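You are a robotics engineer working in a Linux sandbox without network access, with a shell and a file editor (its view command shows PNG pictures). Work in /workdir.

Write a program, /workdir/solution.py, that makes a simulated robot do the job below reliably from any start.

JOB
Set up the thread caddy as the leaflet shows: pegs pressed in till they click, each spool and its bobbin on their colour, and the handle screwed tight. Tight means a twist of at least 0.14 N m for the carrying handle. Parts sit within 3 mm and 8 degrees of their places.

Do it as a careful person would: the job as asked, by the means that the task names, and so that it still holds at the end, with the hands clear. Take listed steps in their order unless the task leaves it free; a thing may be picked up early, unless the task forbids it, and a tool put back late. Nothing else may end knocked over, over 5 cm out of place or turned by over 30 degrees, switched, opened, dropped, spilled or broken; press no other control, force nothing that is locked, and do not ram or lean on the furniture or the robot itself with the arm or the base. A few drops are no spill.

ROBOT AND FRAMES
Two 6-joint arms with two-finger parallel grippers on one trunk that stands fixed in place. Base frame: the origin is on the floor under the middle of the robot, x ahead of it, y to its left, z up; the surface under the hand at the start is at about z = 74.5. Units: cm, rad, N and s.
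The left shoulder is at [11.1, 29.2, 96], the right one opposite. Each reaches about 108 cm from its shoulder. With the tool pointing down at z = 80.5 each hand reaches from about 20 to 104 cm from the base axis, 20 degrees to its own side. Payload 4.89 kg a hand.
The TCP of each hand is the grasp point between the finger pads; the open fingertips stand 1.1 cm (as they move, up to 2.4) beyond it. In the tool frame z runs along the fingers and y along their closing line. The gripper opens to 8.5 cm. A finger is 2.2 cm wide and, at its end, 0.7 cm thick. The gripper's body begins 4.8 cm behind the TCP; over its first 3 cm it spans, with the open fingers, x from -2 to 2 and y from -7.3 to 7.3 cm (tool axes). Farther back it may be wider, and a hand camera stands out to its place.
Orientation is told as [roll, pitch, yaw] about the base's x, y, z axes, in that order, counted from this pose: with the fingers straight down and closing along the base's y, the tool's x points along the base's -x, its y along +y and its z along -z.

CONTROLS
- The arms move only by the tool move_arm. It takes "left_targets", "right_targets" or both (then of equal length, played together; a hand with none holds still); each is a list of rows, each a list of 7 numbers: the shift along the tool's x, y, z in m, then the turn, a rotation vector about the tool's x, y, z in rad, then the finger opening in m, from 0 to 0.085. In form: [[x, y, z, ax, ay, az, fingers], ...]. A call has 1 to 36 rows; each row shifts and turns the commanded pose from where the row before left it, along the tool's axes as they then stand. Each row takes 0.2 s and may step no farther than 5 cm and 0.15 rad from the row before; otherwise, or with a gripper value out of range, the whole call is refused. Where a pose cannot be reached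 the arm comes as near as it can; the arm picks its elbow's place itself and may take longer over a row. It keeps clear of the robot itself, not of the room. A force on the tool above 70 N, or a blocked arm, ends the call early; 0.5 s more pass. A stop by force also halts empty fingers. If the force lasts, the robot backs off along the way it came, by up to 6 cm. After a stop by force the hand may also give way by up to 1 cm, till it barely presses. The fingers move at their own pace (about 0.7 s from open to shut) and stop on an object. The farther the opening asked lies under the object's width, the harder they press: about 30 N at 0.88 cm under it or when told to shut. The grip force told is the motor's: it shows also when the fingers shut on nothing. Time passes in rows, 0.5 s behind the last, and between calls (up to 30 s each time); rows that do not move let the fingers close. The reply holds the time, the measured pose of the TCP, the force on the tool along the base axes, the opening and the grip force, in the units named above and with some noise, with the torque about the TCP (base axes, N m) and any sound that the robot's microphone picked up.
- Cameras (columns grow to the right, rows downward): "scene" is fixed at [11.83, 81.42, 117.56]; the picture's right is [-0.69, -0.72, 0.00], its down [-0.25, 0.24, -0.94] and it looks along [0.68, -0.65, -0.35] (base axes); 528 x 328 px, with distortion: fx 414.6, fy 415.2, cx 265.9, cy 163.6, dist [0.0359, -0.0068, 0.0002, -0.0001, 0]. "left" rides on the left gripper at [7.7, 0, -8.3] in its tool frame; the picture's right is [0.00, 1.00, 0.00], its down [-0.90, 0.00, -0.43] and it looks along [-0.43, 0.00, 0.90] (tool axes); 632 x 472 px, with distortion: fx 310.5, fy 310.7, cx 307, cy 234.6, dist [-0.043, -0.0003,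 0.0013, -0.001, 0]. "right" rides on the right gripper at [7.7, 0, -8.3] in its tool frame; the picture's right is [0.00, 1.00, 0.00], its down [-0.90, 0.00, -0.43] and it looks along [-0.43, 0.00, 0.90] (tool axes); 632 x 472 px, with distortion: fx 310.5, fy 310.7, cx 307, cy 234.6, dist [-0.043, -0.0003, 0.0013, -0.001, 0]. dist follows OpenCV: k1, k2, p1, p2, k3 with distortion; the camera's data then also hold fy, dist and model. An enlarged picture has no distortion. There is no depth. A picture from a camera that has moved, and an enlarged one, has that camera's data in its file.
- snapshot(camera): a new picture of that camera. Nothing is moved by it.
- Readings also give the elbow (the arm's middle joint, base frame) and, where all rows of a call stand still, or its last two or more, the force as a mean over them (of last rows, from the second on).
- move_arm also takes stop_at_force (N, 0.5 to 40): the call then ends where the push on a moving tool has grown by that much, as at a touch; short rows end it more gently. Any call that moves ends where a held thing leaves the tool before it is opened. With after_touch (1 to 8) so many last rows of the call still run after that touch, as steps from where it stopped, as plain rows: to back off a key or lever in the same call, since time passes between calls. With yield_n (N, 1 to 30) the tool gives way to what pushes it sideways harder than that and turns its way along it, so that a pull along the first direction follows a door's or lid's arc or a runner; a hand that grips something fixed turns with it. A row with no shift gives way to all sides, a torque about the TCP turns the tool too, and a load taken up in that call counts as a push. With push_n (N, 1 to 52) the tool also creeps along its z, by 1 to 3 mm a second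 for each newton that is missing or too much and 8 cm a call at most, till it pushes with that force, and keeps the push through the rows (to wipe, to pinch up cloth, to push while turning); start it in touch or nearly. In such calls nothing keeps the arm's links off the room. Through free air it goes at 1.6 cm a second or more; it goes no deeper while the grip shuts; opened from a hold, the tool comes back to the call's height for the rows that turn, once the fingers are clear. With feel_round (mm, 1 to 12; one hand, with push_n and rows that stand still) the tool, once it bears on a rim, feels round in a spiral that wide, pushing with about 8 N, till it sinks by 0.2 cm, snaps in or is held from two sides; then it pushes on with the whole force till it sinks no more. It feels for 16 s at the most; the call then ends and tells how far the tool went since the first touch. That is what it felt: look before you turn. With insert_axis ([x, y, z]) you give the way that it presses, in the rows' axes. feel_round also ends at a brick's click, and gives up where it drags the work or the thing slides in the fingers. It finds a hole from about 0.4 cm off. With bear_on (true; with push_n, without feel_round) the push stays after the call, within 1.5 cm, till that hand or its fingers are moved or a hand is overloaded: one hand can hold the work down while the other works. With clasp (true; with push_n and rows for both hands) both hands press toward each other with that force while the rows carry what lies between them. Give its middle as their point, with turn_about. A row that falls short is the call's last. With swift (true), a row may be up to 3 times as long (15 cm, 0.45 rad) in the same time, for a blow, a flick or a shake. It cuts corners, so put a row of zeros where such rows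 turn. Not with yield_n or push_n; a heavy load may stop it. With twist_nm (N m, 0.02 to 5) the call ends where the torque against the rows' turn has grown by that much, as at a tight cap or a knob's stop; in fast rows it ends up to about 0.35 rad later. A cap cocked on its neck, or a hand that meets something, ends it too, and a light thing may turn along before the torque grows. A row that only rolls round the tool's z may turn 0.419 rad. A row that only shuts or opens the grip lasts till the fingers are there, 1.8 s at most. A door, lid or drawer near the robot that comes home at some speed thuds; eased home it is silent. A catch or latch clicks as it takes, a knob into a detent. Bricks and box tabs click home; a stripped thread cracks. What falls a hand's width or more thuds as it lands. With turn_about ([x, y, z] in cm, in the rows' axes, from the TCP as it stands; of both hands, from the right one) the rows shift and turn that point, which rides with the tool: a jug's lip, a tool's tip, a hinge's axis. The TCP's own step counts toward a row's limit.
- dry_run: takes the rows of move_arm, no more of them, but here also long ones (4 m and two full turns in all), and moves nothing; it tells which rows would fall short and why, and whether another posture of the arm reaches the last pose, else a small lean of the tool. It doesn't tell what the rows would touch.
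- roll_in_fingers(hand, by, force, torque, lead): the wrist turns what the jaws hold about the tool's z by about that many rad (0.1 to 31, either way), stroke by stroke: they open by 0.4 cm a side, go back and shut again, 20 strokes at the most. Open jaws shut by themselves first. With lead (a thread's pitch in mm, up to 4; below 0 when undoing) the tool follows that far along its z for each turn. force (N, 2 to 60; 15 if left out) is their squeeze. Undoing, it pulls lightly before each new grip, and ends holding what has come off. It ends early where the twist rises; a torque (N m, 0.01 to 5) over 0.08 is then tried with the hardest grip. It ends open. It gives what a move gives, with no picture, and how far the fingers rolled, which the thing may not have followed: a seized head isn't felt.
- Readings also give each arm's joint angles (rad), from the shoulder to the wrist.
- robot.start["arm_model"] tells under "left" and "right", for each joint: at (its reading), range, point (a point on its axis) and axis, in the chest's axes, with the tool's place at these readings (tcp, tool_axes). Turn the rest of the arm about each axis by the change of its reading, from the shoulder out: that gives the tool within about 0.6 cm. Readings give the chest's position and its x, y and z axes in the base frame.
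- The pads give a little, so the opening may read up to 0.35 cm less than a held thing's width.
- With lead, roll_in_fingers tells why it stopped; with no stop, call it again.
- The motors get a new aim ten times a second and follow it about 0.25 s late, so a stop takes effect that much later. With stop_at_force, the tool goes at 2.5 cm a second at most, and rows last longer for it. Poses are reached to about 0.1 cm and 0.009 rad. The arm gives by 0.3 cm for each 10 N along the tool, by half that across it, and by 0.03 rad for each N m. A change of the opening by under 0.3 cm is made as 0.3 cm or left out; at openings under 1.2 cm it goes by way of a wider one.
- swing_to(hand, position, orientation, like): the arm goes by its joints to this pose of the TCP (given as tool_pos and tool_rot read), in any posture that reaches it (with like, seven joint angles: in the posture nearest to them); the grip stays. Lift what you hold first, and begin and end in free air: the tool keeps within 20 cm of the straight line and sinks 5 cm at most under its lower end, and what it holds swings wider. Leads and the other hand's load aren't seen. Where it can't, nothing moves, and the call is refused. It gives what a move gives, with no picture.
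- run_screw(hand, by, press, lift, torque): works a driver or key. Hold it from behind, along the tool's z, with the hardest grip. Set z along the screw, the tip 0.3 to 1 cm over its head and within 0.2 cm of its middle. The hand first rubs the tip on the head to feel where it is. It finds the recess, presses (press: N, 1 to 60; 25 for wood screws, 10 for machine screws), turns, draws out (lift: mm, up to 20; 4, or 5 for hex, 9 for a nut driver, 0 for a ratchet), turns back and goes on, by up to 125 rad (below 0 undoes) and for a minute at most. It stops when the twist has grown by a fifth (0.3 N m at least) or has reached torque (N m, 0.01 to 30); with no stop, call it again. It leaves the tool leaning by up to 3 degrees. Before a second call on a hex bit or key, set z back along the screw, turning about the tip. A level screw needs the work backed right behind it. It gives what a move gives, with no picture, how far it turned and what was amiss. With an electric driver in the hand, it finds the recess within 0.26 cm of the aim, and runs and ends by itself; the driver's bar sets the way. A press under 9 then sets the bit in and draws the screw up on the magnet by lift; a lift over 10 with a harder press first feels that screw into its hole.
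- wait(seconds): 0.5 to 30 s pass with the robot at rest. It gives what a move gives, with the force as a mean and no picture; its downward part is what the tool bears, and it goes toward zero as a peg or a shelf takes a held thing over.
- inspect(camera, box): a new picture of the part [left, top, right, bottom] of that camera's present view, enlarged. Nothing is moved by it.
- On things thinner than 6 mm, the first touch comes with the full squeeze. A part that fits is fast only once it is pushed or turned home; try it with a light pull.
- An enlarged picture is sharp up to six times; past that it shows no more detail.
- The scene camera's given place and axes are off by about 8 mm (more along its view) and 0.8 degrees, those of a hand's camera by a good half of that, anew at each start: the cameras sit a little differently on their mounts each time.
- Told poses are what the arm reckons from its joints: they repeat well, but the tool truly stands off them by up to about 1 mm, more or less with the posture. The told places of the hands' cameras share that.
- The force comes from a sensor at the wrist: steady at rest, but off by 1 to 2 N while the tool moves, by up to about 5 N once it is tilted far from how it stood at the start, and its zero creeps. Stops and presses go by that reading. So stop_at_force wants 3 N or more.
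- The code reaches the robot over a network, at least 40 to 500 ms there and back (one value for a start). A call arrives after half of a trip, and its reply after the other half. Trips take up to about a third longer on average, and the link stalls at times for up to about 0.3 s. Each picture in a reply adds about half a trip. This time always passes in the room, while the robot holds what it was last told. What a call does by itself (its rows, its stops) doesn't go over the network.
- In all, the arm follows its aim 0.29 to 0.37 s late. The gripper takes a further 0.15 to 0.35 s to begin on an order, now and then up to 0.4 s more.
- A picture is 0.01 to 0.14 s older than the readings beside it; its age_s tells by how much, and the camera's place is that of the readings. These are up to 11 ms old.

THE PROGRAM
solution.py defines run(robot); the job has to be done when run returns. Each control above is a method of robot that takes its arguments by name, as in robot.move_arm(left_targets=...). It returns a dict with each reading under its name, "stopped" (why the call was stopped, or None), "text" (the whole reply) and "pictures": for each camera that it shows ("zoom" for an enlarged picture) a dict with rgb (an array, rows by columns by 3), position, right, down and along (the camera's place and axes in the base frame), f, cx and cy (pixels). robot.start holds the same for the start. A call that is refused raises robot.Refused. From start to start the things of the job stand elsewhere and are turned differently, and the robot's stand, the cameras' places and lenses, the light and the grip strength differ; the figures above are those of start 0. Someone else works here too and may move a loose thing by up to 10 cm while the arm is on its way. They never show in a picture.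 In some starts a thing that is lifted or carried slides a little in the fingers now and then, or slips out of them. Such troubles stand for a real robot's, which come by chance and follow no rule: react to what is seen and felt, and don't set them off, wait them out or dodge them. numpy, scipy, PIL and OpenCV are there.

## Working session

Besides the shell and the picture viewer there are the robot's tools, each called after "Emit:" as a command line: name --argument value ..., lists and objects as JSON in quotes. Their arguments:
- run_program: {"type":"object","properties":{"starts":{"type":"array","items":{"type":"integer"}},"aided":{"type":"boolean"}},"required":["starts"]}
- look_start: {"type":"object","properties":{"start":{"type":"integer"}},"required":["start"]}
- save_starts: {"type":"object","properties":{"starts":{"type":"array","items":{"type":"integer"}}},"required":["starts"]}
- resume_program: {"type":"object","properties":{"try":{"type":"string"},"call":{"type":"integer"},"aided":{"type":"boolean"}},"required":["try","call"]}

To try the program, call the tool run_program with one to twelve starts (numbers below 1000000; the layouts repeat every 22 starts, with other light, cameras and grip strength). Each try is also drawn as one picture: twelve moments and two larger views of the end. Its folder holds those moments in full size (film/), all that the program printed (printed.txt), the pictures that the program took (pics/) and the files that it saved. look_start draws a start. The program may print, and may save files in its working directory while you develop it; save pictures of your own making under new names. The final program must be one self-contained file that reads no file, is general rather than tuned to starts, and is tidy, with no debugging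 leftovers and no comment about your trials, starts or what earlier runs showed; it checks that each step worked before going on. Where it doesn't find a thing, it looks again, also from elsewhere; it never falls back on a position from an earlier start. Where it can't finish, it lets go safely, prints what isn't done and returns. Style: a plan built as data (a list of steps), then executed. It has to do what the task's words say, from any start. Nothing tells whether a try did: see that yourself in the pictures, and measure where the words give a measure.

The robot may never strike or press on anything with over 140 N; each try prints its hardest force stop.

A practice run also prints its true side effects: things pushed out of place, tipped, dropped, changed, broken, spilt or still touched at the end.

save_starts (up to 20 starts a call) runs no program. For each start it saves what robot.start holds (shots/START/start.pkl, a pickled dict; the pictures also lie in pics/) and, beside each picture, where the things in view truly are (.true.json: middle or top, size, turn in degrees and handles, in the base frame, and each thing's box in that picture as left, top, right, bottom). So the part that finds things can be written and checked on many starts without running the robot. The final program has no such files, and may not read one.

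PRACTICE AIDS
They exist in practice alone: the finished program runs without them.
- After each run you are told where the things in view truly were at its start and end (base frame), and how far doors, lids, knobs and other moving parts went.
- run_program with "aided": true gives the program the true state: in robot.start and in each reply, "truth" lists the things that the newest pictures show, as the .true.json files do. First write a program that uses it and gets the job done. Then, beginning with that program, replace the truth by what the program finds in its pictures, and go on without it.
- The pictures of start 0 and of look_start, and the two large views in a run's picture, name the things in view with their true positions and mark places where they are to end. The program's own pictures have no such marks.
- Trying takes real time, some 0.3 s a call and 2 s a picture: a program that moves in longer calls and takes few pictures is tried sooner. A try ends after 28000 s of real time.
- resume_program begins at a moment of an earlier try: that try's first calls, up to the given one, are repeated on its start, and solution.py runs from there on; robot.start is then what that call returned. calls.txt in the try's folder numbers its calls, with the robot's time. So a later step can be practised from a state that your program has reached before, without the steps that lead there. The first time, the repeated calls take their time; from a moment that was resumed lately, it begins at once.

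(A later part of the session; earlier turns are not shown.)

Emit:
run_program --starts '[94,96,97,99,100,101,113]'

```text
start 94: the program ran to its end; ended at 1340 s after 559 calls; force stops 0; side effects: none; picture: runs/035_start94/film.png
truly, at the start (base frame, cm): red spool middle [55.5, 5.6, 77.4], turned -88.0 degrees; red bobbin middle [47.0, -32.0, 75.8], turned -18.0 degrees; yellow spool middle [63.5, 20.0, 77.4], turned -137.0 degrees; yellow bobbin middle [40.8, -40.8, 75.8], turned -23.0 degrees; green spool middle [57.0, 19.9, 77.4], turned 92.0 degrees; green bobbin middle [35.6, -52.5, 75.8], turned -51.0 degrees; blue spool middle [63.4, 5.3, 77.4], turned -27.0 degrees; blue bobbin middle [41.1, -35.7, 75.8], turned 136.0 degrees; purple spool middle [52.6, -1.3, 77.4], turned 11.0 degrees; purple bobbin middle [71.3, -32.8, 75.8], turned -119.0 degrees; pincushion middle [81.6, 2.3, 77.2], turned 24.0 degrees; thimble middle [68.7, -47.7, 76.4], turned -52.0 degrees; tape measure middle [60.7, -51.8, 76.3], turned -74.0 degrees; spool peg middle [51.4, -8.0, 79.4], turned -105.0 degrees; spool peg middle [50.2, -12.3, 79.4], turned -105.0 degrees; spool peg middle [49.1, -16.7, 79.4], turned -105.0 degrees
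truly, at the end (base frame, cm): red spool middle [70.7, -10.4, 81.2], turned -128.0 degrees; red bobbin middle [70.6, -10.4, 84.0], turned 36.0 degrees; yellow spool middle [69.2, -16.0, 81.2], turned -171.0 degrees; yellow bobbin middle [69.3, -16.0, 84.0], turned 6.0 degrees; green spool middle [67.7, -21.6, 81.2], turned 53.0 degrees; green bobbin middle [67.8, -21.6, 84.0], turned -35.0 degrees; blue spool middle [66.2, -27.3, 81.2], turned 16.0 degrees; blue bobbin middle [66.2, -27.2, 84.0], turned 156.0 degrees; purple spool middle [64.8, -32.8, 81.2], turned 51.0 degrees; purple bobbin middle [64.7, -32.8, 84.0], turned -111.0 degrees; pincushion middle [62.3, -9.3, 79.2], turned 54.0 degrees; thimble middle [58.4, -24.0, 78.4], turned -53.0 degrees; tape measure middle [56.8, -30.1, 78.3], turned -44.0 degrees; spool peg middle [70.7, -10.4, 81.5], turned -165.0 degrees; spool peg middle [69.2, -16.0, 81.5], turned -114.0 degrees; spool peg middle [67.7, -21.6, 81.5], turned -149.0 degrees
The red spool: it has been moved.
The handle is tight: it bore 0.23 N m.
The caddy is set up.

start 96: the program ran to its end; ended at 1268 s after 548 calls; force stops 0; side effects: none; picture: runs/035_start96/film.png
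truly, at the start (base frame, cm): red spool middle [52.6, 9.6, 77.4], turned -46.0 degrees; red bobbin middle [58.5, -38.2, 75.8], turned 179.0 degrees; yellow spool middle [73.2, 23.8, 77.4], turned -111.0 degrees; yellow bobbin middle [46.5, -19.0, 75.8], turned -151.0 degrees; green spool middle [66.6, 11.2, 77.4], turned -24.0 degrees; green bobbin middle [45.1, -25.3, 75.8], turned 153.0 degrees; blue spool middle [77.8, 30.8, 77.4], turned -133.0 degrees; blue bobbin middle [50.5, -27.4, 75.8], turned -102.0 degrees; purple spool middle [60.6, 38.7, 76.0], turned -8.0 degrees; purple bobbin middle [55.1, -30.8, 75.8], turned 20.0 degrees; pincushion middle [87.4, 12.6, 77.0], turned -21.0 degrees; thimble middle [69.9, -32.2, 76.4], turned -32.0 degrees; tape measure middle [70.6, -44.0, 76.3], turned 98.0 degrees; spool peg middle [55.0, 1.3, 79.4], turned -102.0 degrees; spool peg middle [54.1, -3.1, 79.4], turned -102.0 degrees; spool peg middle [53.2, -7.5, 79.4], turned -102.0 degrees
truly, at the end (base frame, cm): red spool middle [74.4, 0.0, 81.2], turned -91.0 degrees; red bobbin middle [74.3, 0.0, 84.0], turned -151.0 degrees; yellow spool middle [73.3, -5.7, 81.2], turned -157.0 degrees; yellow bobbin middle [73.2, -5.6, 84.0], turned -121.0 degrees; green spool middle [72.1, -11.4, 81.2], turned -70.0 degrees; green bobbin middle [72.0, -11.3, 84.0], turned -179.0 degrees; blue spool middle [70.9, -17.1, 81.2], turned -177.0 degrees; blue bobbin middle [70.9, -17.1, 84.0], turned -87.0 degrees; purple spool middle [69.8, -22.8, 81.2], turned -169.0 degrees; purple bobbin middle [69.8, -22.7, 84.0], turned 34.0 degrees; pincushion middle [65.9, 0.6, 79.2], turned 11.0 degrees; thimble middle [63.0, -14.2, 78.4], turned -77.0 degrees; tape measure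 middle [61.7, -20.5, 78.3], turned 129.0 degrees; spool peg middle [74.4, 0.0, 81.5], turned -162.0 degrees; spool peg middle [73.3, -5.7, 81.5], turned -147.0 degrees; spool peg middle [72.1, -11.4, 81.5], turned -147.0 degrees
The handle is tight: it bore 0.24 N m.
The caddy is set up.

start 97: the program ran to its end; ended at 1448 s after 635 calls; force stops 0; side effects: none; picture: runs/035_start97/film.png
truly, at the start (base frame, cm): red spool middle [74.0, 35.5, 77.4], turned 111.0 degrees; red bobbin middle [80.8, -31.2, 75.8], turned 150.0 degrees; yellow spool middle [61.2, 51.0, 77.4], turned -63.0 degrees; yellow bobbin middle [76.0, -33.2, 75.8], turned 104.0 degrees; green spool middle [53.7, 43.3, 77.4], turned 140.0 degrees; green bobbin middle [65.1, -11.3, 75.1], turned 92.0 degrees; blue spool middle [69.7, 43.0, 77.4], turned -130.0 degrees; blue bobbin middle [89.9, -17.6, 75.8], turned -86.0 degrees; purple spool middle [61.4, 11.4, 77.4], turned -118.0 degrees; purple bobbin middle [90.0, -9.7, 75.8], turned -64.0 degrees; pincushion middle [80.1, 46.0, 77.2], turned 106.0 degrees; thimble middle [88.2, -5.4, 76.4], turned 100.0 degrees; tape measure middle [97.2, -15.3, 76.3], turned 110.0 degrees; spool peg middle [64.8, 17.5, 79.4], turned -77.0 degrees; spool peg middle [65.8, 13.1, 79.4], turned -77.0 degrees; spool peg middle [66.8, 8.7, 79.4], turned -77.0 degrees
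truly, at the end (base frame, cm): red spool middle [82.9, 24.5, 81.2], turned 66.0 degrees; red bobbin middle [82.9, 24.4, 84.0], turned 135.0 degrees; yellow spool middle [84.3, 18.8, 81.2], turned -108.0 degrees; yellow bobbin middle [84.2, 18.8, 84.0], turned 89.0 degrees; green spool middle [85.6, 13.1, 81.2], turned 88.0 degrees; green bobbin middle [85.5, 13.1, 84.0], turned 62.0 degrees; blue spool middle [86.9, 7.4, 81.2], turned -175.0 degrees; blue bobbin middle [86.8, 7.5, 84.0], turned -118.0 degrees; purple spool middle [88.2, 1.8, 81.2], turned -162.0 degrees; purple bobbin middle [88.2, 1.8, 84.0], turned -4.0 degrees; pincushion middle [75.1, 21.5, 79.2], turned 135.0 degrees; thimble middle [78.5, 6.8, 78.4], turned 117.0 degrees; tape measure middle [79.9, 0.5, 78.3], turned 125.0 degrees; spool peg middle [82.9, 24.4, 81.5], turned -2.0 degrees; spool peg middle [84.3, 18.8, 81.5], turned -50.0 degrees; spool peg middle [85.6, 13.1, 81.5], turned -33.0 degrees
The thimble: it is not where it was.
The handle is tight: it bore 0.23 N m.
The caddy is set up.

start 99: the program ran to its end; ended at 1155 s after 529 calls; force stops 0; side effects: none; picture: runs/035_start99/film.png
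truly, at the start (base frame, cm): red spool middle [72.4, 20.9, 77.4], turned -121.0 degrees; red bobbin middle [53.3, -38.7, 75.1], turned -94.0 degrees; yellow spool middle [72.6, 31.5, 77.4], turned -148.0 degrees; yellow bobbin middle [61.7, -50.0, 75.1], turned -25.0 degrees; green spool middle [58.1, 17.9, 77.4], turned 74.0 degrees; green bobbin middle [56.1, -25.7, 75.8], turned 2.0 degrees; blue spool middle [56.3, 8.4, 77.4], turned -160.0 degrees; blue bobbin middle [67.8, -35.1, 75.8], turned 124.0 degrees; purple spool middle [66.0, 27.1, 77.4], turned 105.0 degrees; purple bobbin middle [69.1, -26.6, 75.8], turned -125.0 degrees; pincushion middle [83.8, 32.2, 77.2], turned -44.0 degrees; thimble middle [75.5, -32.1, 76.4], turned -29.0 degrees; tape measure middle [76.7, -39.3, 76.3], turned -39.0 degrees; spool peg middle [60.9, 3.1, 79.4], turned -92.0 degrees; spool peg middle [60.8, -1.4, 79.4], turned -92.0 degrees; spool peg middle [60.6, -5.9, 79.4], turned -92.0 degrees
truly, at the end (base frame, cm): red spool middle [80.2, 5.0, 81.2], turned -165.0 degrees; red bobbin middle [80.2, 5.0, 84.0], turned -65.0 degrees; yellow spool middle [80.0, -0.8, 81.2], turned 167.0 degrees; yellow bobbin middle [80.0, -0.7, 84.0], turned 80.0 degrees; green spool middle [79.8, -6.5, 81.2], turned 118.0 degrees; green bobbin middle [79.8, -6.6, 84.0], turned 17.0 degrees; blue spool middle [79.6, -12.4, 81.2], turned -115.0 degrees; blue bobbin middle [79.7, -12.4, 84.0], turned 138.0 degrees; purple spool middle [79.5, -18.2, 81.2], turned 125.0 degrees; purple bobbin middle [79.4, -18.2, 84.0], turned -110.0 degrees; pincushion middle [71.8, 4.2, 79.2], turned -59.0 degrees; thimble middle [71.3, -10.8, 78.4], turned -14.0 degrees; tape measure middle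 [71.1, -17.3, 78.3], turned -10.0 degrees; spool peg middle [80.3, 5.0, 81.5], turned -17.0 degrees; spool peg middle [80.1, -0.8, 81.5], turned -47.0 degrees; spool peg middle [79.9, -6.6, 81.6], turned -137.0 degrees
The handle is tight: it bore 0.24 N m.
The caddy is set up.

start 100: the program ran to its end; ended at 1265 s after 612 calls; force stops 0; side effects: none; picture: runs/035_start100/film.png
truly, at the start (base frame, cm): red spool middle [65.8, 48.8, 77.4], turned -127.0 degrees; red bobbin middle [60.9, 3.0, 75.5], turned -1.0 degrees; yellow spool middle [64.7, 32.6, 77.4], turned -137.0 degrees; yellow bobbin middle [67.0, -26.0, 75.8], turned -57.0 degrees; green spool middle [57.8, 53.0, 77.0], turned 13.0 degrees; green bobbin middle [70.2, -10.1, 75.8], turned -124.0 degrees; blue spool middle [66.0, 43.2, 77.4], turned 98.0 degrees; blue bobbin middle [80.6, -18.4, 75.8], turned 92.0 degrees; purple spool middle [76.9, 52.4, 77.4], turned 132.0 degrees; purple bobbin middle [95.6, -12.7, 75.8], turned -99.0 degrees; pincushion middle [87.9, 41.7, 77.2], turned -75.0 degrees; thimble middle [70.9, 5.6, 76.4], turned 179.0 degrees; tape measure middle [90.5, -28.1, 76.3], turned 58.0 degrees; spool peg middle [65.5, 17.7, 79.4], turned -85.0 degrees; spool peg middle [65.9, 13.2, 79.4], turned -85.0 degrees; spool peg middle [66.3, 8.7, 79.4], turned -85.0 degrees
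truly, at the end (base frame, cm): red spool middle [84.6, 21.9, 81.2], turned 99.0 degrees; red bobbin middle [84.4, 22.0, 84.0], turned -31.0 degrees; yellow spool middle [85.0, 16.1, 81.2], turned 174.0 degrees; yellow bobbin middle [84.9, 16.2, 84.0], turned 13.0 degrees; green spool middle [85.5, 10.4, 81.2], turned -122.0 degrees; green bobbin middle [85.5, 10.4, 84.0], turned -138.0 degrees; blue spool middle [86.0, 4.6, 81.2], turned 53.0 degrees; blue bobbin middle [85.9, 4.5, 84.0], turned 122.0 degrees; purple spool middle [86.5, -1.1, 81.2], turned 72.0 degrees; purple bobbin middle [86.4, -1.2, 84.0], turned -94.0 degrees; pincushion middle [76.2, 20.1, 79.2], turned -91.0 degrees; thimble middle [77.7, 5.1, 78.4], turned 148.0 degrees; tape measure middle [78.2, -1.4, 78.3], turned 58.0 degrees; spool peg middle [84.5, 21.9, 81.5], turned -10.0 degrees; spool peg middle [85.0, 16.2, 81.6], turned -40.0 degrees; spool peg middle [85.5, 10.4, 81.5], turned -40.0 degrees
The yellow spool: it has been moved.
The handle: it has slipped out of the fingers.
The handle is tight: it bore 0.23 N m.
The caddy is set up.

start 101: the program ran to its end; ended at 1122 s after 552 calls; force stops 0; side effects: none; picture: runs/035_start101/film.png
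truly, at the start (base frame, cm): red spool middle [71.8, 28.8, 77.4], turned 125.0 degrees; red bobbin middle [51.0, -18.0, 75.5], turned 7.0 degrees; yellow spool middle [58.5, 3.5, 77.4], turned 163.0 degrees; yellow bobbin middle [58.8, -41.1, 75.8], turned -30.0 degrees; green spool middle [62.9, 17.5, 77.4], turned 11.0 degrees; green bobbin middle [53.7, -43.1, 75.8], turned 179.0 degrees; blue spool middle [60.1, 32.0, 77.4], turned 30.0 degrees; blue bobbin middle [57.8, -23.5, 75.8], turned -78.0 degrees; purple spool middle [71.7, 20.6, 77.4], turned -167.0 degrees; purple bobbin middle [73.0, -33.1, 75.8], turned -31.0 degrees; pincushion middle [87.0, 16.3, 77.2], turned -8.0 degrees; thimble middle [81.5, -35.9, 76.4], turned -164.0 degrees; tape measure middle [74.1, -45.7, 76.3], turned -150.0 degrees; spool peg middle [58.0, -1.5, 79.4], turned -94.0 degrees; spool peg middle [57.6, -6.0, 79.4], turned -94.0 degrees; spool peg middle [57.3, -10.5, 79.4], turned -94.0 degrees
truly, at the end (base frame, cm): red spool middle [77.4, -0.3, 81.2], turned 79.0 degrees; red bobbin middle [77.4, -0.2, 84.0], turned 47.0 degrees; yellow spool middle [77.0, -6.1, 81.2], turned 110.0 degrees; yellow bobbin middle [76.9, -6.0, 84.0], turned -10.0 degrees; green spool middle [76.6, -11.8, 81.2], turned 65.0 degrees; green bobbin middle [76.5, -11.8, 84.0], turned -166.0 degrees; blue spool middle [76.2, -17.6, 81.2], turned -1.0 degrees; blue bobbin middle [76.2, -17.5, 84.0], turned -131.0 degrees; purple spool middle [75.7, -23.4, 81.2], turned -146.0 degrees; purple bobbin middle [75.7, -23.4, 84.0], turned -12.0 degrees; pincushion middle [69.0, -0.7, 79.2], turned -24.0 degrees; thimble middle [68.0, -15.8, 78.4], turned -150.0 degrees; tape measure middle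 [67.4, -22.3, 78.3], turned -155.0 degrees; spool peg middle [77.4, -0.2, 81.5], turned -154.0 degrees; spool peg middle [77.0, -6.0, 81.6], turned -139.0 degrees; spool peg middle [76.6, -11.8, 81.6], turned -139.0 degrees
The tape measure: it has slipped out of the fingers.
The handle is tight: it bore 0.23 N m.
The caddy is set up.

start 113: the program ran to its end; ended at 1231 s after 560 calls; force stops 0; side effects: none; picture: runs/035_start113/film.png
truly, at the start (base frame, cm): red spool middle [61.0, 42.5, 77.4], turned 85.0 degrees; red bobbin middle [66.5, -10.9, 75.8], turned 163.0 degrees; yellow spool middle [70.2, 46.9, 77.0], turned -124.0 degrees; yellow bobbin middle [86.7, -36.6, 75.8], turned -118.0 degrees; green spool middle [77.0, 25.4, 77.4], turned -80.0 degrees; green bobbin middle [63.6, -20.2, 75.5], turned -45.0 degrees; blue spool middle [69.3, 38.9, 77.4], turned -8.0 degrees; blue bobbin middle [64.8, -0.8, 75.8], turned -29.0 degrees; purple spool middle [76.4, 41.1, 77.4], turned 96.0 degrees; purple bobbin middle [93.5, -19.2, 75.8], turned 42.0 degrees; pincushion middle [83.1, 41.2, 77.2], turned 169.0 degrees; thimble middle [81.3, -18.0, 76.4], turned 154.0 degrees; tape measure middle [88.0, -29.6, 76.3], turned -96.0 degrees; spool peg middle [67.3, 10.6, 79.4], turned -86.0 degrees; spool peg middle [67.6, 6.1, 79.4], turned -86.0 degrees; spool peg middle [67.9, 1.7, 79.4], turned -86.0 degrees
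truly, at the end (base frame, cm): red spool middle [86.2, 14.6, 81.2], turned 40.0 degrees; red bobbin middle [86.2, 14.6, 84.0], turned 103.0 degrees; yellow spool middle [86.6, 8.9, 81.2], turned 132.0 degrees; yellow bobbin middle [86.7, 8.9, 84.0], turned 3.0 degrees; green spool middle [87.1, 3.1, 81.2], turned -124.0 degrees; green bobbin middle [87.1, 3.1, 84.0], turned 101.0 degrees; blue spool middle [87.5, -2.7, 81.2], turned -54.0 degrees; blue bobbin middle [87.5, -2.7, 84.0], turned -13.0 degrees; purple spool middle [88.1, -8.4, 81.2], turned 124.0 degrees; purple bobbin middle [87.9, -8.5, 84.0], turned 56.0 degrees; pincushion middle [78.0, 12.9, 79.2], turned 154.0 degrees; thimble middle [79.2, -2.1, 78.4], turned 168.0 degrees; tape measure middle [79.6, -8.5, 78.3], turned -96.0 degrees; spool peg middle [86.2, 14.7, 81.5], turned -11.0 degrees; spool peg middle [86.7, 8.9, 81.6], turned -40.0 degrees; spool peg middle [87.1, 3.1, 81.5], turned -85.0 degrees
The handle is tight: it bore 0.26 N m.
The caddy is set up.
```

```bash
cd /workdir; cat fin2.py; ls runs/035_start100 runs/035_start100/film
```

```text
"""crops of the caddy from the last pictures of plain runs; args: run:x,y of the green hole"""
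from case import *
ims=[]
for a in sys.argv[1:]:
    r,xy=a.split(':'); g=np.r_[[float(x) for x in xy.split(',')],81]-[4,0,0]; d=glob.glob('runs/'+r)[0]
    fs=sorted(glob.glob(d+'/pics/*.png'),key=lambda f:int(f.split('/')[-1].split('_')[0]))[-16:]; V=[]
    for f in fs:
        j=json.load(open(f[:-3]+'json')); j['rgb']=cv2.imread(f)[...,::-1].copy(); V.append(View(j))
    P=g+np.array([[x,y,z] for x in(-9,0,8) for y in np.linspace(-3,17,6) for z in(-4,5)])
    row=[]
    for s in (1,-1):
        Q=g+(P-g)*[1,s,1]; v=max(V,key=lambda v:v.frames(Q).mean()); u=v.project(Q); c=(u.min(0)+u.max(0))/2; h=np.ptp(u,axis=0).max()/2; k=160/h
        row.append(cv2.warpAffine(v.rgb,np.array([[k,0,160-k*c[0]],[0,k,150-k*c[1]]]),(320,300),flags=cv2.INTER_CUBIC)[::-1,::-1])
    im=np.hstack(row).copy(); cv2.putText(im,d[5:],(5,20),0,.6,(255,255,0),2); ims.append(im)
save(grid(ims,2))
runs/035_start100:
calls.txt
film
film.png
pics
printed.txt
solution.py

runs/035_start100/film:
00_0s.png
01_42s.png
02_105s.png
03_153s.png
04_219s.png
05_305s.png
06_388s.png
07_545s.png
08_749s.png
09_927s.png
10_1102s.png
11_1265s.png
```

View /workdir/runs/035_start100/film.png

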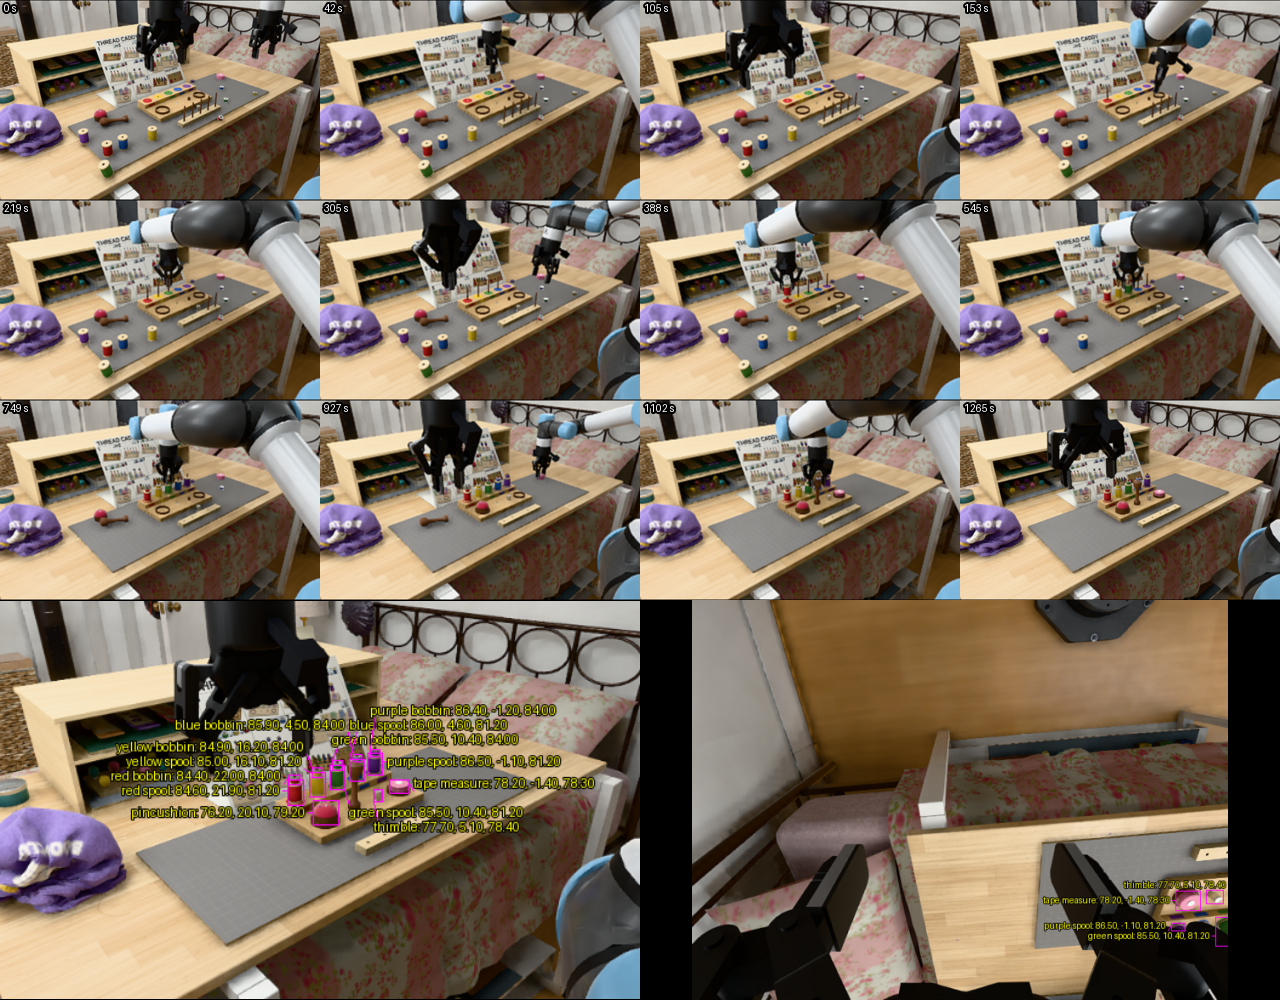

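```bash
cd /workdir && export OMP_NUM_THREADS=1 OPENBLAS_NUM_THREADS=1 && python fin2.py '035*94':67.7,-21.6 '035*96':72.1,-11.4 '035*97':85.6,13.1 '035*99':79.9,-6.6 '035*100':85.5,10.4 '035*101':76.6,-11.8 '035*113':87.1,3.1; for d in runs/035*; do echo $d $(grep -c -i snap $d/calls.txt); done; head -5 runs/035_start99/calls.txt
```

```text
runs/035_start100 9
runs/035_start101 8
runs/035_start113 8
runs/035_start94 8
runs/035_start96 8
runs/035_start97 8
runs/035_start99 8
1 3.1 s move_arm
2 5.9 s move_arm
3 10.0 s move_arm
4 11.4 s move_arm
5 11.5 s snapshot
```

View /workdir/v/s.png

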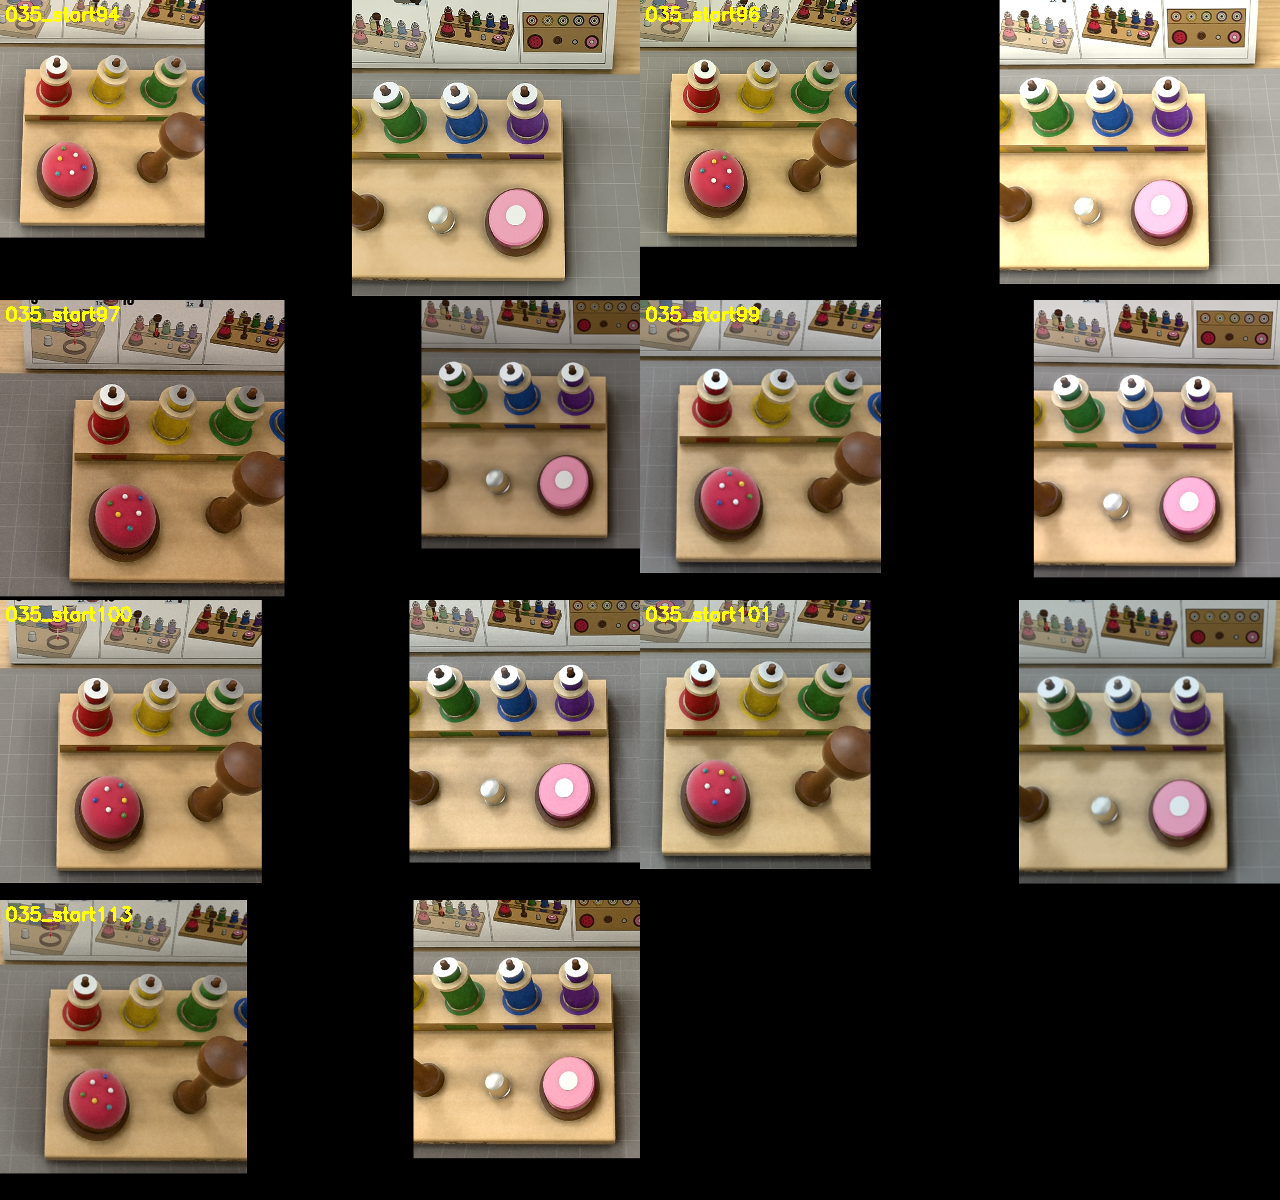

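Emit:
run_program --starts '[102,103,104,105,106,107,111]'

```text
start 102: the program ran to its end; ended at 1139 s after 547 calls; force stops 0; side effects: none; picture: runs/036_start102/film.png
truly, at the start (base frame, cm): red spool middle [83.7, 15.6, 77.4], turned 97.0 degrees; red bobbin middle [61.4, -42.1, 75.8], turned 47.0 degrees; yellow spool middle [73.6, 31.0, 77.4], turned 78.0 degrees; yellow bobbin middle [54.7, -51.3, 75.5], turned -159.0 degrees; green spool middle [82.6, 25.9, 77.4], turned -121.0 degrees; green bobbin middle [73.3, -42.3, 75.8], turned 144.0 degrees; blue spool middle [64.9, 14.8, 77.4], turned -13.0 degrees; blue bobbin middle [71.3, -49.8, 75.8], turned -102.0 degrees; purple spool middle [63.4, 7.7, 77.4], turned -62.0 degrees; purple bobbin middle [88.3, -31.7, 75.8], turned 133.0 degrees; pincushion middle [90.4, 23.6, 77.2], turned 144.0 degrees; thimble middle [75.8, -35.5, 76.4], turned -48.0 degrees; tape measure middle [81.8, -49.7, 76.3], turned 151.0 degrees; spool peg middle [66.7, -1.5, 79.4], turned -97.0 degrees; spool peg middle [66.2, -5.9, 79.4], turned -97.0 degrees; spool peg middle [65.6, -10.4, 79.4], turned -97.0 degrees
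truly, at the end (base frame, cm): red spool middle [86.1, -1.2, 81.2], turned 67.0 degrees; red bobbin middle [86.2, -1.2, 84.0], turned 78.0 degrees; yellow spool middle [85.4, -7.0, 81.2], turned 48.0 degrees; yellow bobbin middle [85.5, -7.0, 84.0], turned 121.0 degrees; green spool middle [84.8, -12.7, 81.2], turned -74.0 degrees; green bobbin middle [84.7, -12.7, 84.0], turned 160.0 degrees; blue spool middle [84.2, -18.4, 81.2], turned -58.0 degrees; blue bobbin middle [84.1, -18.5, 84.0], turned -88.0 degrees; purple spool middle [83.4, -24.3, 81.2], turned -63.0 degrees; purple bobbin middle [83.3, -24.3, 84.0], turned 149.0 degrees; pincushion middle [77.7, -1.3, 79.2], turned 129.0 degrees; thimble middle [76.0, -16.2, 78.4], turned -33.0 degrees; tape measure middle [75.1, -22.7, 78.3], turned -179.0 degrees; spool peg middle [86.2, -1.2, 81.5], turned -172.0 degrees; spool peg middle [85.5, -7.0, 81.5], turned -142.0 degrees; spool peg middle [84.8, -12.7, 81.5], turned -142.0 degrees
The handle is tight: it bore 0.23 N m.
The caddy is set up.

start 103: the program ran to its end; ended at 1322 s after 573 calls; force stops 0; side effects: none; picture: runs/036_start103/film.png
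truly, at the start (base frame, cm): red spool middle [69.5, 20.2, 77.4], turned 35.0 degrees; red bobbin middle [63.3, -25.1, 75.8], turned 96.0 degrees; yellow spool middle [68.5, 29.0, 77.4], turned -6.0 degrees; yellow bobbin middle [64.9, -15.4, 75.8], turned 27.0 degrees; green spool middle [87.8, 25.1, 77.4], turned 98.0 degrees; green bobbin middle [72.0, -39.9, 75.8], turned 35.0 degrees; blue spool middle [65.8, 11.2, 77.4], turned -81.0 degrees; blue bobbin middle [66.4, -42.0, 75.8], turned -88.0 degrees; purple spool middle [76.6, 38.1, 77.4], turned 147.0 degrees; purple bobbin middle [86.5, -20.6, 75.8], turned -107.0 degrees; pincushion middle [91.1, 33.7, 77.2], turned 48.0 degrees; thimble middle [74.2, -21.7, 76.4], turned 70.0 degrees; tape measure middle [84.2, -33.4, 76.3], turned -38.0 degrees; spool peg middle [69.1, 9.3, 79.4], turned -98.0 degrees; spool peg middle [68.5, 4.8, 79.4], turned -98.0 degrees; spool peg middle [67.9, 0.4, 79.4], turned -98.0 degrees
truly, at the end (base frame, cm): red spool middle [88.5, 9.2, 81.2], turned -3.0 degrees; yellow spool middle [87.8, 3.5, 81.2], turned -46.0 degrees; yellow bobbin middle [87.7, 3.5, 84.0], turned 101.0 degrees; green spool middle [87.1, -2.2, 81.2], turned 61.0 degrees; green bobbin middle [86.9, -2.2, 84.0], turned 65.0 degrees; blue spool middle [86.3, -7.9, 81.2], turned -29.0 degrees; blue bobbin middle [86.1, -7.9, 84.0], turned -73.0 degrees; purple spool middle [85.4, -13.6, 81.2], turned 105.0 degrees; purple bobbin middle [85.5, -13.6, 84.0], turned 177.0 degrees; pincushion middle [80.1, 9.3, 79.2], turned -42.0 degrees; thimble middle [78.2, -5.6, 78.4], turned 114.0 degrees; tape measure middle [77.2, -12.0, 78.3], turned -9.0 degrees; spool peg middle [88.5, 9.3, 81.5],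 turned -53.0 degrees; spool peg middle [87.8, 3.6, 81.5], turned -52.0 degrees; spool peg middle [87.0, -2.2, 81.5], turned -157.0 degrees; spool peg middle [86.3, -7.9, 81.5], turned -143.0 degrees
The red spool: it has been moved.
The handle is tight: it bore 0.23 N m.
The caddy is set up.

start 104: the program ran to its end; ended at 1636 s after 719 calls; force stops 0; side effects: none; picture: runs/036_start104/film.png
truly, at the start (base frame, cm): red spool middle [66.9, 57.7, 76.0], turned -4.0 degrees; red bobbin middle [61.2, -23.3, 75.8], turned 45.0 degrees; yellow spool middle [54.9, 57.0, 76.0], turned 8.0 degrees; yellow bobbin middle [69.2, -24.5, 75.8], turned -138.0 degrees; green spool middle [51.8, 25.8, 77.4], turned -114.0 degrees; green bobbin middle [54.2, -22.3, 75.8], turned -108.0 degrees; blue spool middle [56.2, 33.0, 77.4], turned 130.0 degrees; blue bobbin middle [49.8, -16.2, 75.5], turned 20.0 degrees; purple spool middle [66.9, 35.5, 77.4], turned -178.0 degrees; purple bobbin middle [80.4, -0.7, 75.8], turned 102.0 degrees; pincushion middle [79.2, 52.0, 77.2], turned 44.0 degrees; thimble middle [76.0, -11.7, 76.4], turned -143.0 degrees; tape measure middle [81.3, -22.0, 76.3], turned 152.0 degrees; spool peg middle [54.5, 20.1, 79.4], turned -89.0 degrees; spool peg middle [54.7, 15.6, 79.4], turned -89.0 degrees; spool peg middle [54.8, 11.1, 79.4], turned -89.0 degrees
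truly, at the end (base frame, cm): red spool middle [73.7, 23.1, 81.2], turned 129.0 degrees; red bobbin middle [73.6, 23.2, 84.0], turned 45.0 degrees; yellow spool middle [73.9, 17.4, 81.2], turned -97.0 degrees; yellow bobbin middle [73.8, 17.3, 84.0], turned -94.0 degrees; green spool middle [74.0, 11.6, 81.2], turned -156.0 degrees; blue spool middle [74.2, 5.7, 81.2], turned 85.0 degrees; purple spool middle [74.3, -0.1, 81.2], turned 137.0 degrees; purple bobbin middle [74.3, 0.0, 84.0], turned 72.0 degrees; pincushion middle [65.4, 21.8, 79.2], turned 29.0 degrees; thimble middle [65.8, 6.7, 78.4], turned -157.0 degrees; tape measure middle [65.9, 0.4, 78.3], turned -176.0 degrees; spool peg middle [73.7, 23.2, 81.6], turned 3.0 degrees; spool peg middle [73.9, 17.4, 81.5], turned -74.0 degrees; spool peg middle [74.0, 11.6, 81.6], turned -44.0 degrees; spool peg middle [74.2, 5.8, 81.5], turned -74.0 degrees; spool peg middle [74.3, 0.0, 81.5], turned -134.0 degrees
The red spool: it has been moved.
The yellow spool: it has been moved.
The green bobbin: it has slipped out of the fingers.
The handle is tight: it bore 0.28 N m.
The caddy is set up.

start 105: the program ran to its end; ended at 668 s after 371 calls; force stops 0; side effects: none; picture: runs/036_start105/film.png
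truly, at the start (base frame, cm): red spool middle [61.2, 29.0, 77.4], turned 39.0 degrees; red bobbin middle [63.9, -1.7, 75.8], turned 8.0 degrees; yellow spool middle [54.7, 37.7, 77.4], turned 111.0 degrees; yellow bobbin middle [85.7, -31.5, 75.8], turned -65.0 degrees; green spool middle [58.8, 21.9, 77.4], turned -157.0 degrees; green bobbin middle [64.4, -14.8, 75.1], turned -89.0 degrees; blue spool middle [70.9, 29.8, 77.4], turned 162.0 degrees; blue bobbin middle [71.2, -0.5, 75.8], turned -138.0 degrees; purple spool middle [70.2, 49.4, 77.4], turned 11.0 degrees; purple bobbin middle [90.7, -13.9, 75.8], turned -134.0 degrees; pincushion middle [80.7, 30.0, 77.2], turned -156.0 degrees; thimble middle [94.9, -4.7, 76.4], turned -76.0 degrees; tape measure middle [98.5, -19.3, 76.3], turned 50.0 degrees; spool peg middle [64.0, 14.5, 79.4], turned -77.0 degrees; spool peg middle [65.1, 10.1, 79.4], turned -77.0 degrees; spool peg middle [66.1, 5.7, 79.4], turned -77.0 degrees
truly, at the end (base frame, cm): red spool middle [61.2, 29.0, 77.4], turned 39.0 degrees; red bobbin middle [63.9, -1.7, 75.8], turned 8.0 degrees; yellow spool middle [54.7, 37.7, 77.4], turned 111.0 degrees; yellow bobbin middle [85.7, -31.5, 75.8], turned -65.0 degrees; green spool middle [58.8, 21.9, 77.4], turned -157.0 degrees; green bobbin middle [64.4, -14.8, 75.1], turned -89.0 degrees; blue spool middle [70.9, 29.9, 77.4], turned 162.0 degrees; blue bobbin middle [71.2, -0.5, 75.8], turned -138.0 degrees; purple spool middle [70.2, 49.4, 77.4], turned 11.0 degrees; purple bobbin middle [90.7, -13.9, 75.8], turned -134.0 degrees; pincushion middle [80.7, 30.0, 77.2], turned -156.0 degrees; thimble middle [94.9, -4.7, 76.4], turned -76.0 degrees; tape measure middle [98.5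, -19.3, 76.3], turned 50.0 degrees; spool peg middle [85.0, 7.3, 81.7], turned -26.0 degrees; spool peg middle [84.0, 1.6, 81.7], turned -56.0 degrees; spool peg middle [83.0, -4.1, 81.7], turned -56.0 degrees
The peg of the purple hole: the caddy is not where it was.
The peg of the purple hole: the caddy is not where it was.
The peg of the purple hole: the caddy is not where it was.
The peg of the purple hole: the caddy is not where it was.
The peg of the purple hole: the caddy is not where it was.
The peg of the purple hole: the caddy is not where it was.
The peg of the purple hole: the caddy is not where it was.
The peg of the purple hole: the caddy is not where it was.
The peg of the purple hole: the caddy is not where it was.
Stopping: gave up on the peg of the purple hole.
Not done: peg of the purple hole, red spool, yellow spool, green spool, blue spool, purple spool, red bobbin, yellow bobbin, green bobbin, blue bobbin, purple bobbin, pincushion, thimble, tape measure, handle.

start 106: the program ran to its end; ended at 1141 s after 527 calls; force stops 0; side effects: none; picture: runs/036_start106/film.png
truly, at the start (base frame, cm): red spool middle [62.4, 29.7, 77.4], turned -164.0 degrees; red bobbin middle [58.6, -34.8, 75.8], turned 53.0 degrees; yellow spool middle [62.6, 39.3, 76.7], turned -121.0 degrees; yellow bobbin middle [47.7, -20.1, 75.8], turned -115.0 degrees; green spool middle [49.6, 24.1, 77.4], turned -29.0 degrees; green bobbin middle [42.6, -44.9, 75.8], turned 99.0 degrees; blue spool middle [46.9, 16.8, 77.4], turned 51.0 degrees; blue bobbin middle [60.6, -44.9, 75.8], turned -44.0 degrees; purple spool middle [67.8, 21.7, 77.4], turned -15.0 degrees; purple bobbin middle [67.9, -30.3, 75.8], turned -18.0 degrees;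 pincushion middle [76.0, 19.4, 77.2], turned 178.0 degrees; thimble middle [74.7, -25.6, 76.4], turned 170.0 degrees; tape measure middle [71.7, -43.1, 76.3], turned 127.0 degrees; spool peg middle [49.9, 2.8, 79.4], turned -94.0 degrees; spool peg middle [49.6, -1.7, 79.4], turned -94.0 degrees; spool peg middle [49.3, -6.2, 79.4], turned -94.0 degrees
truly, at the end (base frame, cm): red spool middle [69.4, 4.1, 81.2], turned 155.0 degrees; red bobbin middle [69.3, 4.1, 84.0], turned 84.0 degrees; yellow spool middle [68.9, -1.6, 81.2], turned -161.0 degrees; yellow bobbin middle [68.9, -1.8, 84.0], turned -178.0 degrees; green spool middle [68.5, -7.5, 81.2], turned -71.0 degrees; green bobbin middle [68.5, -7.5, 84.0], turned 122.0 degrees; blue spool middle [68.1, -13.3, 81.2], turned 7.0 degrees; blue bobbin middle [68.1, -13.2, 84.0], turned -28.0 degrees; purple spool middle [67.8, -19.1, 81.2], turned -61.0 degrees; purple bobbin middle [67.7, -19.1, 84.0], turned -11.0 degrees; pincushion middle [60.8, 3.5, 79.2], turned 163.0 degrees; thimble middle [59.9, -11.5, 78.4], turned -175.0 degrees; tape measure middle [59.4, -17.8, 78.3], turned 158.0 degrees; spool peg middle [69.3, 4.1, 81.6], turned -154.0 degrees; spool peg middle [68.9, -1.7, 81.6], turned -139.0 degrees; spool peg middle [68.5, -7.5, 81.6], turned -139.0 degrees
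The handle is tight: it bore 0.23 N m.
The caddy is set up.

start 107: the program ran to its end; ended at 1237 s after 552 calls; force stops 0; side effects: none; picture: runs/036_start107/film.png
truly, at the start (base frame, cm): red spool middle [71.8, 46.7, 77.4], turned 176.0 degrees; red bobbin middle [60.9, -4.2, 75.8], turned -50.0 degrees; yellow spool middle [70.8, 41.5, 77.4], turned 19.0 degrees; yellow bobbin middle [76.3, -29.2, 75.8], turned -18.0 degrees; green spool middle [74.7, 35.1, 77.4], turned 6.0 degrees; green bobbin middle [60.8, -12.5, 75.4], turned 34.0 degrees; blue spool middle [58.1, 36.8, 77.4], turned 95.0 degrees; blue bobbin middle [69.0, -33.5, 75.8], turned 150.0 degrees; purple spool middle [67.7, 54.9, 76.0], turned 23.0 degrees; purple bobbin middle [89.5, -11.3, 75.8], turned 177.0 degrees; pincushion middle [78.0, 51.2, 77.2], turned 162.0 degrees; thimble middle [79.4, -13.3, 76.4], turned -148.0 degrees; tape measure middle [89.3, -28.3, 76.3], turned 148.0 degrees; spool peg middle [62.4, 16.4, 79.4], turned -81.0 degrees; spool peg middle [63.0, 11.9, 79.4], turned -81.0 degrees; spool peg middle [63.7, 7.5, 79.4], turned -81.0 degrees
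truly, at the end (base frame, cm): red spool middle [80.9, 21.9, 81.2], turned 75.0 degrees; red bobbin middle [81.0, 21.9, 84.0], turned -75.0 degrees; yellow spool middle [81.9, 16.2, 81.2], turned -26.0 degrees; yellow bobbin middle [81.8, 16.2, 84.0], turned 62.0 degrees; green spool middle [82.8, 10.4, 81.2], turned -40.0 degrees; green bobbin middle [82.7, 10.4, 84.0], turned 17.0 degrees; blue spool middle [83.7, 4.8, 81.2], turned 49.0 degrees; blue bobbin middle [83.6, 4.7, 84.0], turned 165.0 degrees; purple spool middle [84.6, -1.1, 81.2], turned -179.0 degrees; purple bobbin middle [84.5, -1.0, 84.0], turned -170.0 degrees; pincushion middle [72.9, 19.6, 79.2], turned 147.0 degrees; thimble middle [75.2, 4.7, 78.4], turned -134.0 degrees; tape measure middle [76.1, -1.7, 78.3], turned 147.0 degrees; spool peg middle [81.0, 21.9, 81.5], turned -6.0 degrees; spool peg middle [81.9, 16.2, 81.6], turned -36.0 degrees; spool peg middle [82.8, 10.5, 81.6], turned -36.0 degrees
The handle is tight: it bore 0.26 N m.
The caddy is set up.

start 111: the program ran to its end; ended at 1428 s after 660 calls; force stops 0; side effects: none; picture: runs/036_start111/film.png
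truly, at the start (base frame, cm): red spool middle [71.6, 47.4, 77.4], turned -164.0 degrees; red bobbin middle [60.7, 2.2, 75.8], turned 71.0 degrees; yellow spool middle [62.5, 26.8, 77.4], turned 86.0 degrees; yellow bobbin middle [85.8, -26.6, 75.8], turned 61.0 degrees; green spool middle [57.7, 50.7, 76.0], turned -164.0 degrees; green bobbin middle [70.4, -34.3, 75.8], turned 45.0 degrees; blue spool middle [64.9, 50.8, 77.0], turned 115.0 degrees; blue bobbin middle [75.2, -34.4, 75.8], turned 136.0 degrees; purple spool middle [73.5, 31.9, 77.4], turned -42.0 degrees; purple bobbin middle [89.3, -9.1, 75.8], turned 2.0 degrees; pincushion middle [82.8, 36.4, 77.2], turned 38.0 degrees; thimble middle [93.5, -14.7, 76.4], turned -167.0 degrees; tape measure middle [92.9, -20.0, 76.3], turned -153.0 degrees; spool peg middle [63.5, 14.1, 79.4], turned -80.0 degrees; spool peg middle [64.4, 9.6, 79.4], turned -80.0 degrees; spool peg middle [65.2, 5.2, 79.4], turned -80.0 degrees
truly, at the end (base frame, cm): red spool middle [82.1, 20.1, 81.2], turned 151.0 degrees; red bobbin middle [82.0, 20.1, 84.0], turned 63.0 degrees; yellow spool middle [83.2, 14.5, 81.2], turned 39.0 degrees; yellow bobbin middle [83.1, 14.4, 84.0], turned 169.0 degrees; green spool middle [84.1, 8.7, 81.2], turned 123.0 degrees; green bobbin middle [84.1, 8.7, 84.0], turned 59.0 degrees; blue spool middle [85.1, 3.1, 81.2], turned -4.0 degrees; blue bobbin middle [85.2, 2.9, 84.0], turned 150.0 degrees; purple spool middle [86.2, -2.7, 81.2], turned -93.0 degrees; purple bobbin middle [86.2, -2.7, 84.0], turned -88.0 degrees; pincushion middle [74.0, 17.5, 79.2], turned 55.0 degrees; thimble middle [76.8, 2.7, 78.4], turned 162.0 degrees; tape measure middle [77.9, -3.7, 78.3],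 turned -153.0 degrees; spool peg middle [82.1, 20.1, 81.5], turned -5.0 degrees; spool peg middle [83.1, 14.4, 81.6], turned -35.0 degrees; spool peg middle [84.1, 8.7, 81.5], turned -35.0 degrees
The yellow bobbin: it has slipped out of the fingers.
The pincushion: it has slipped out of the fingers.
The handle is tight: it bore 0.23 N m.
The caddy is set up.
```

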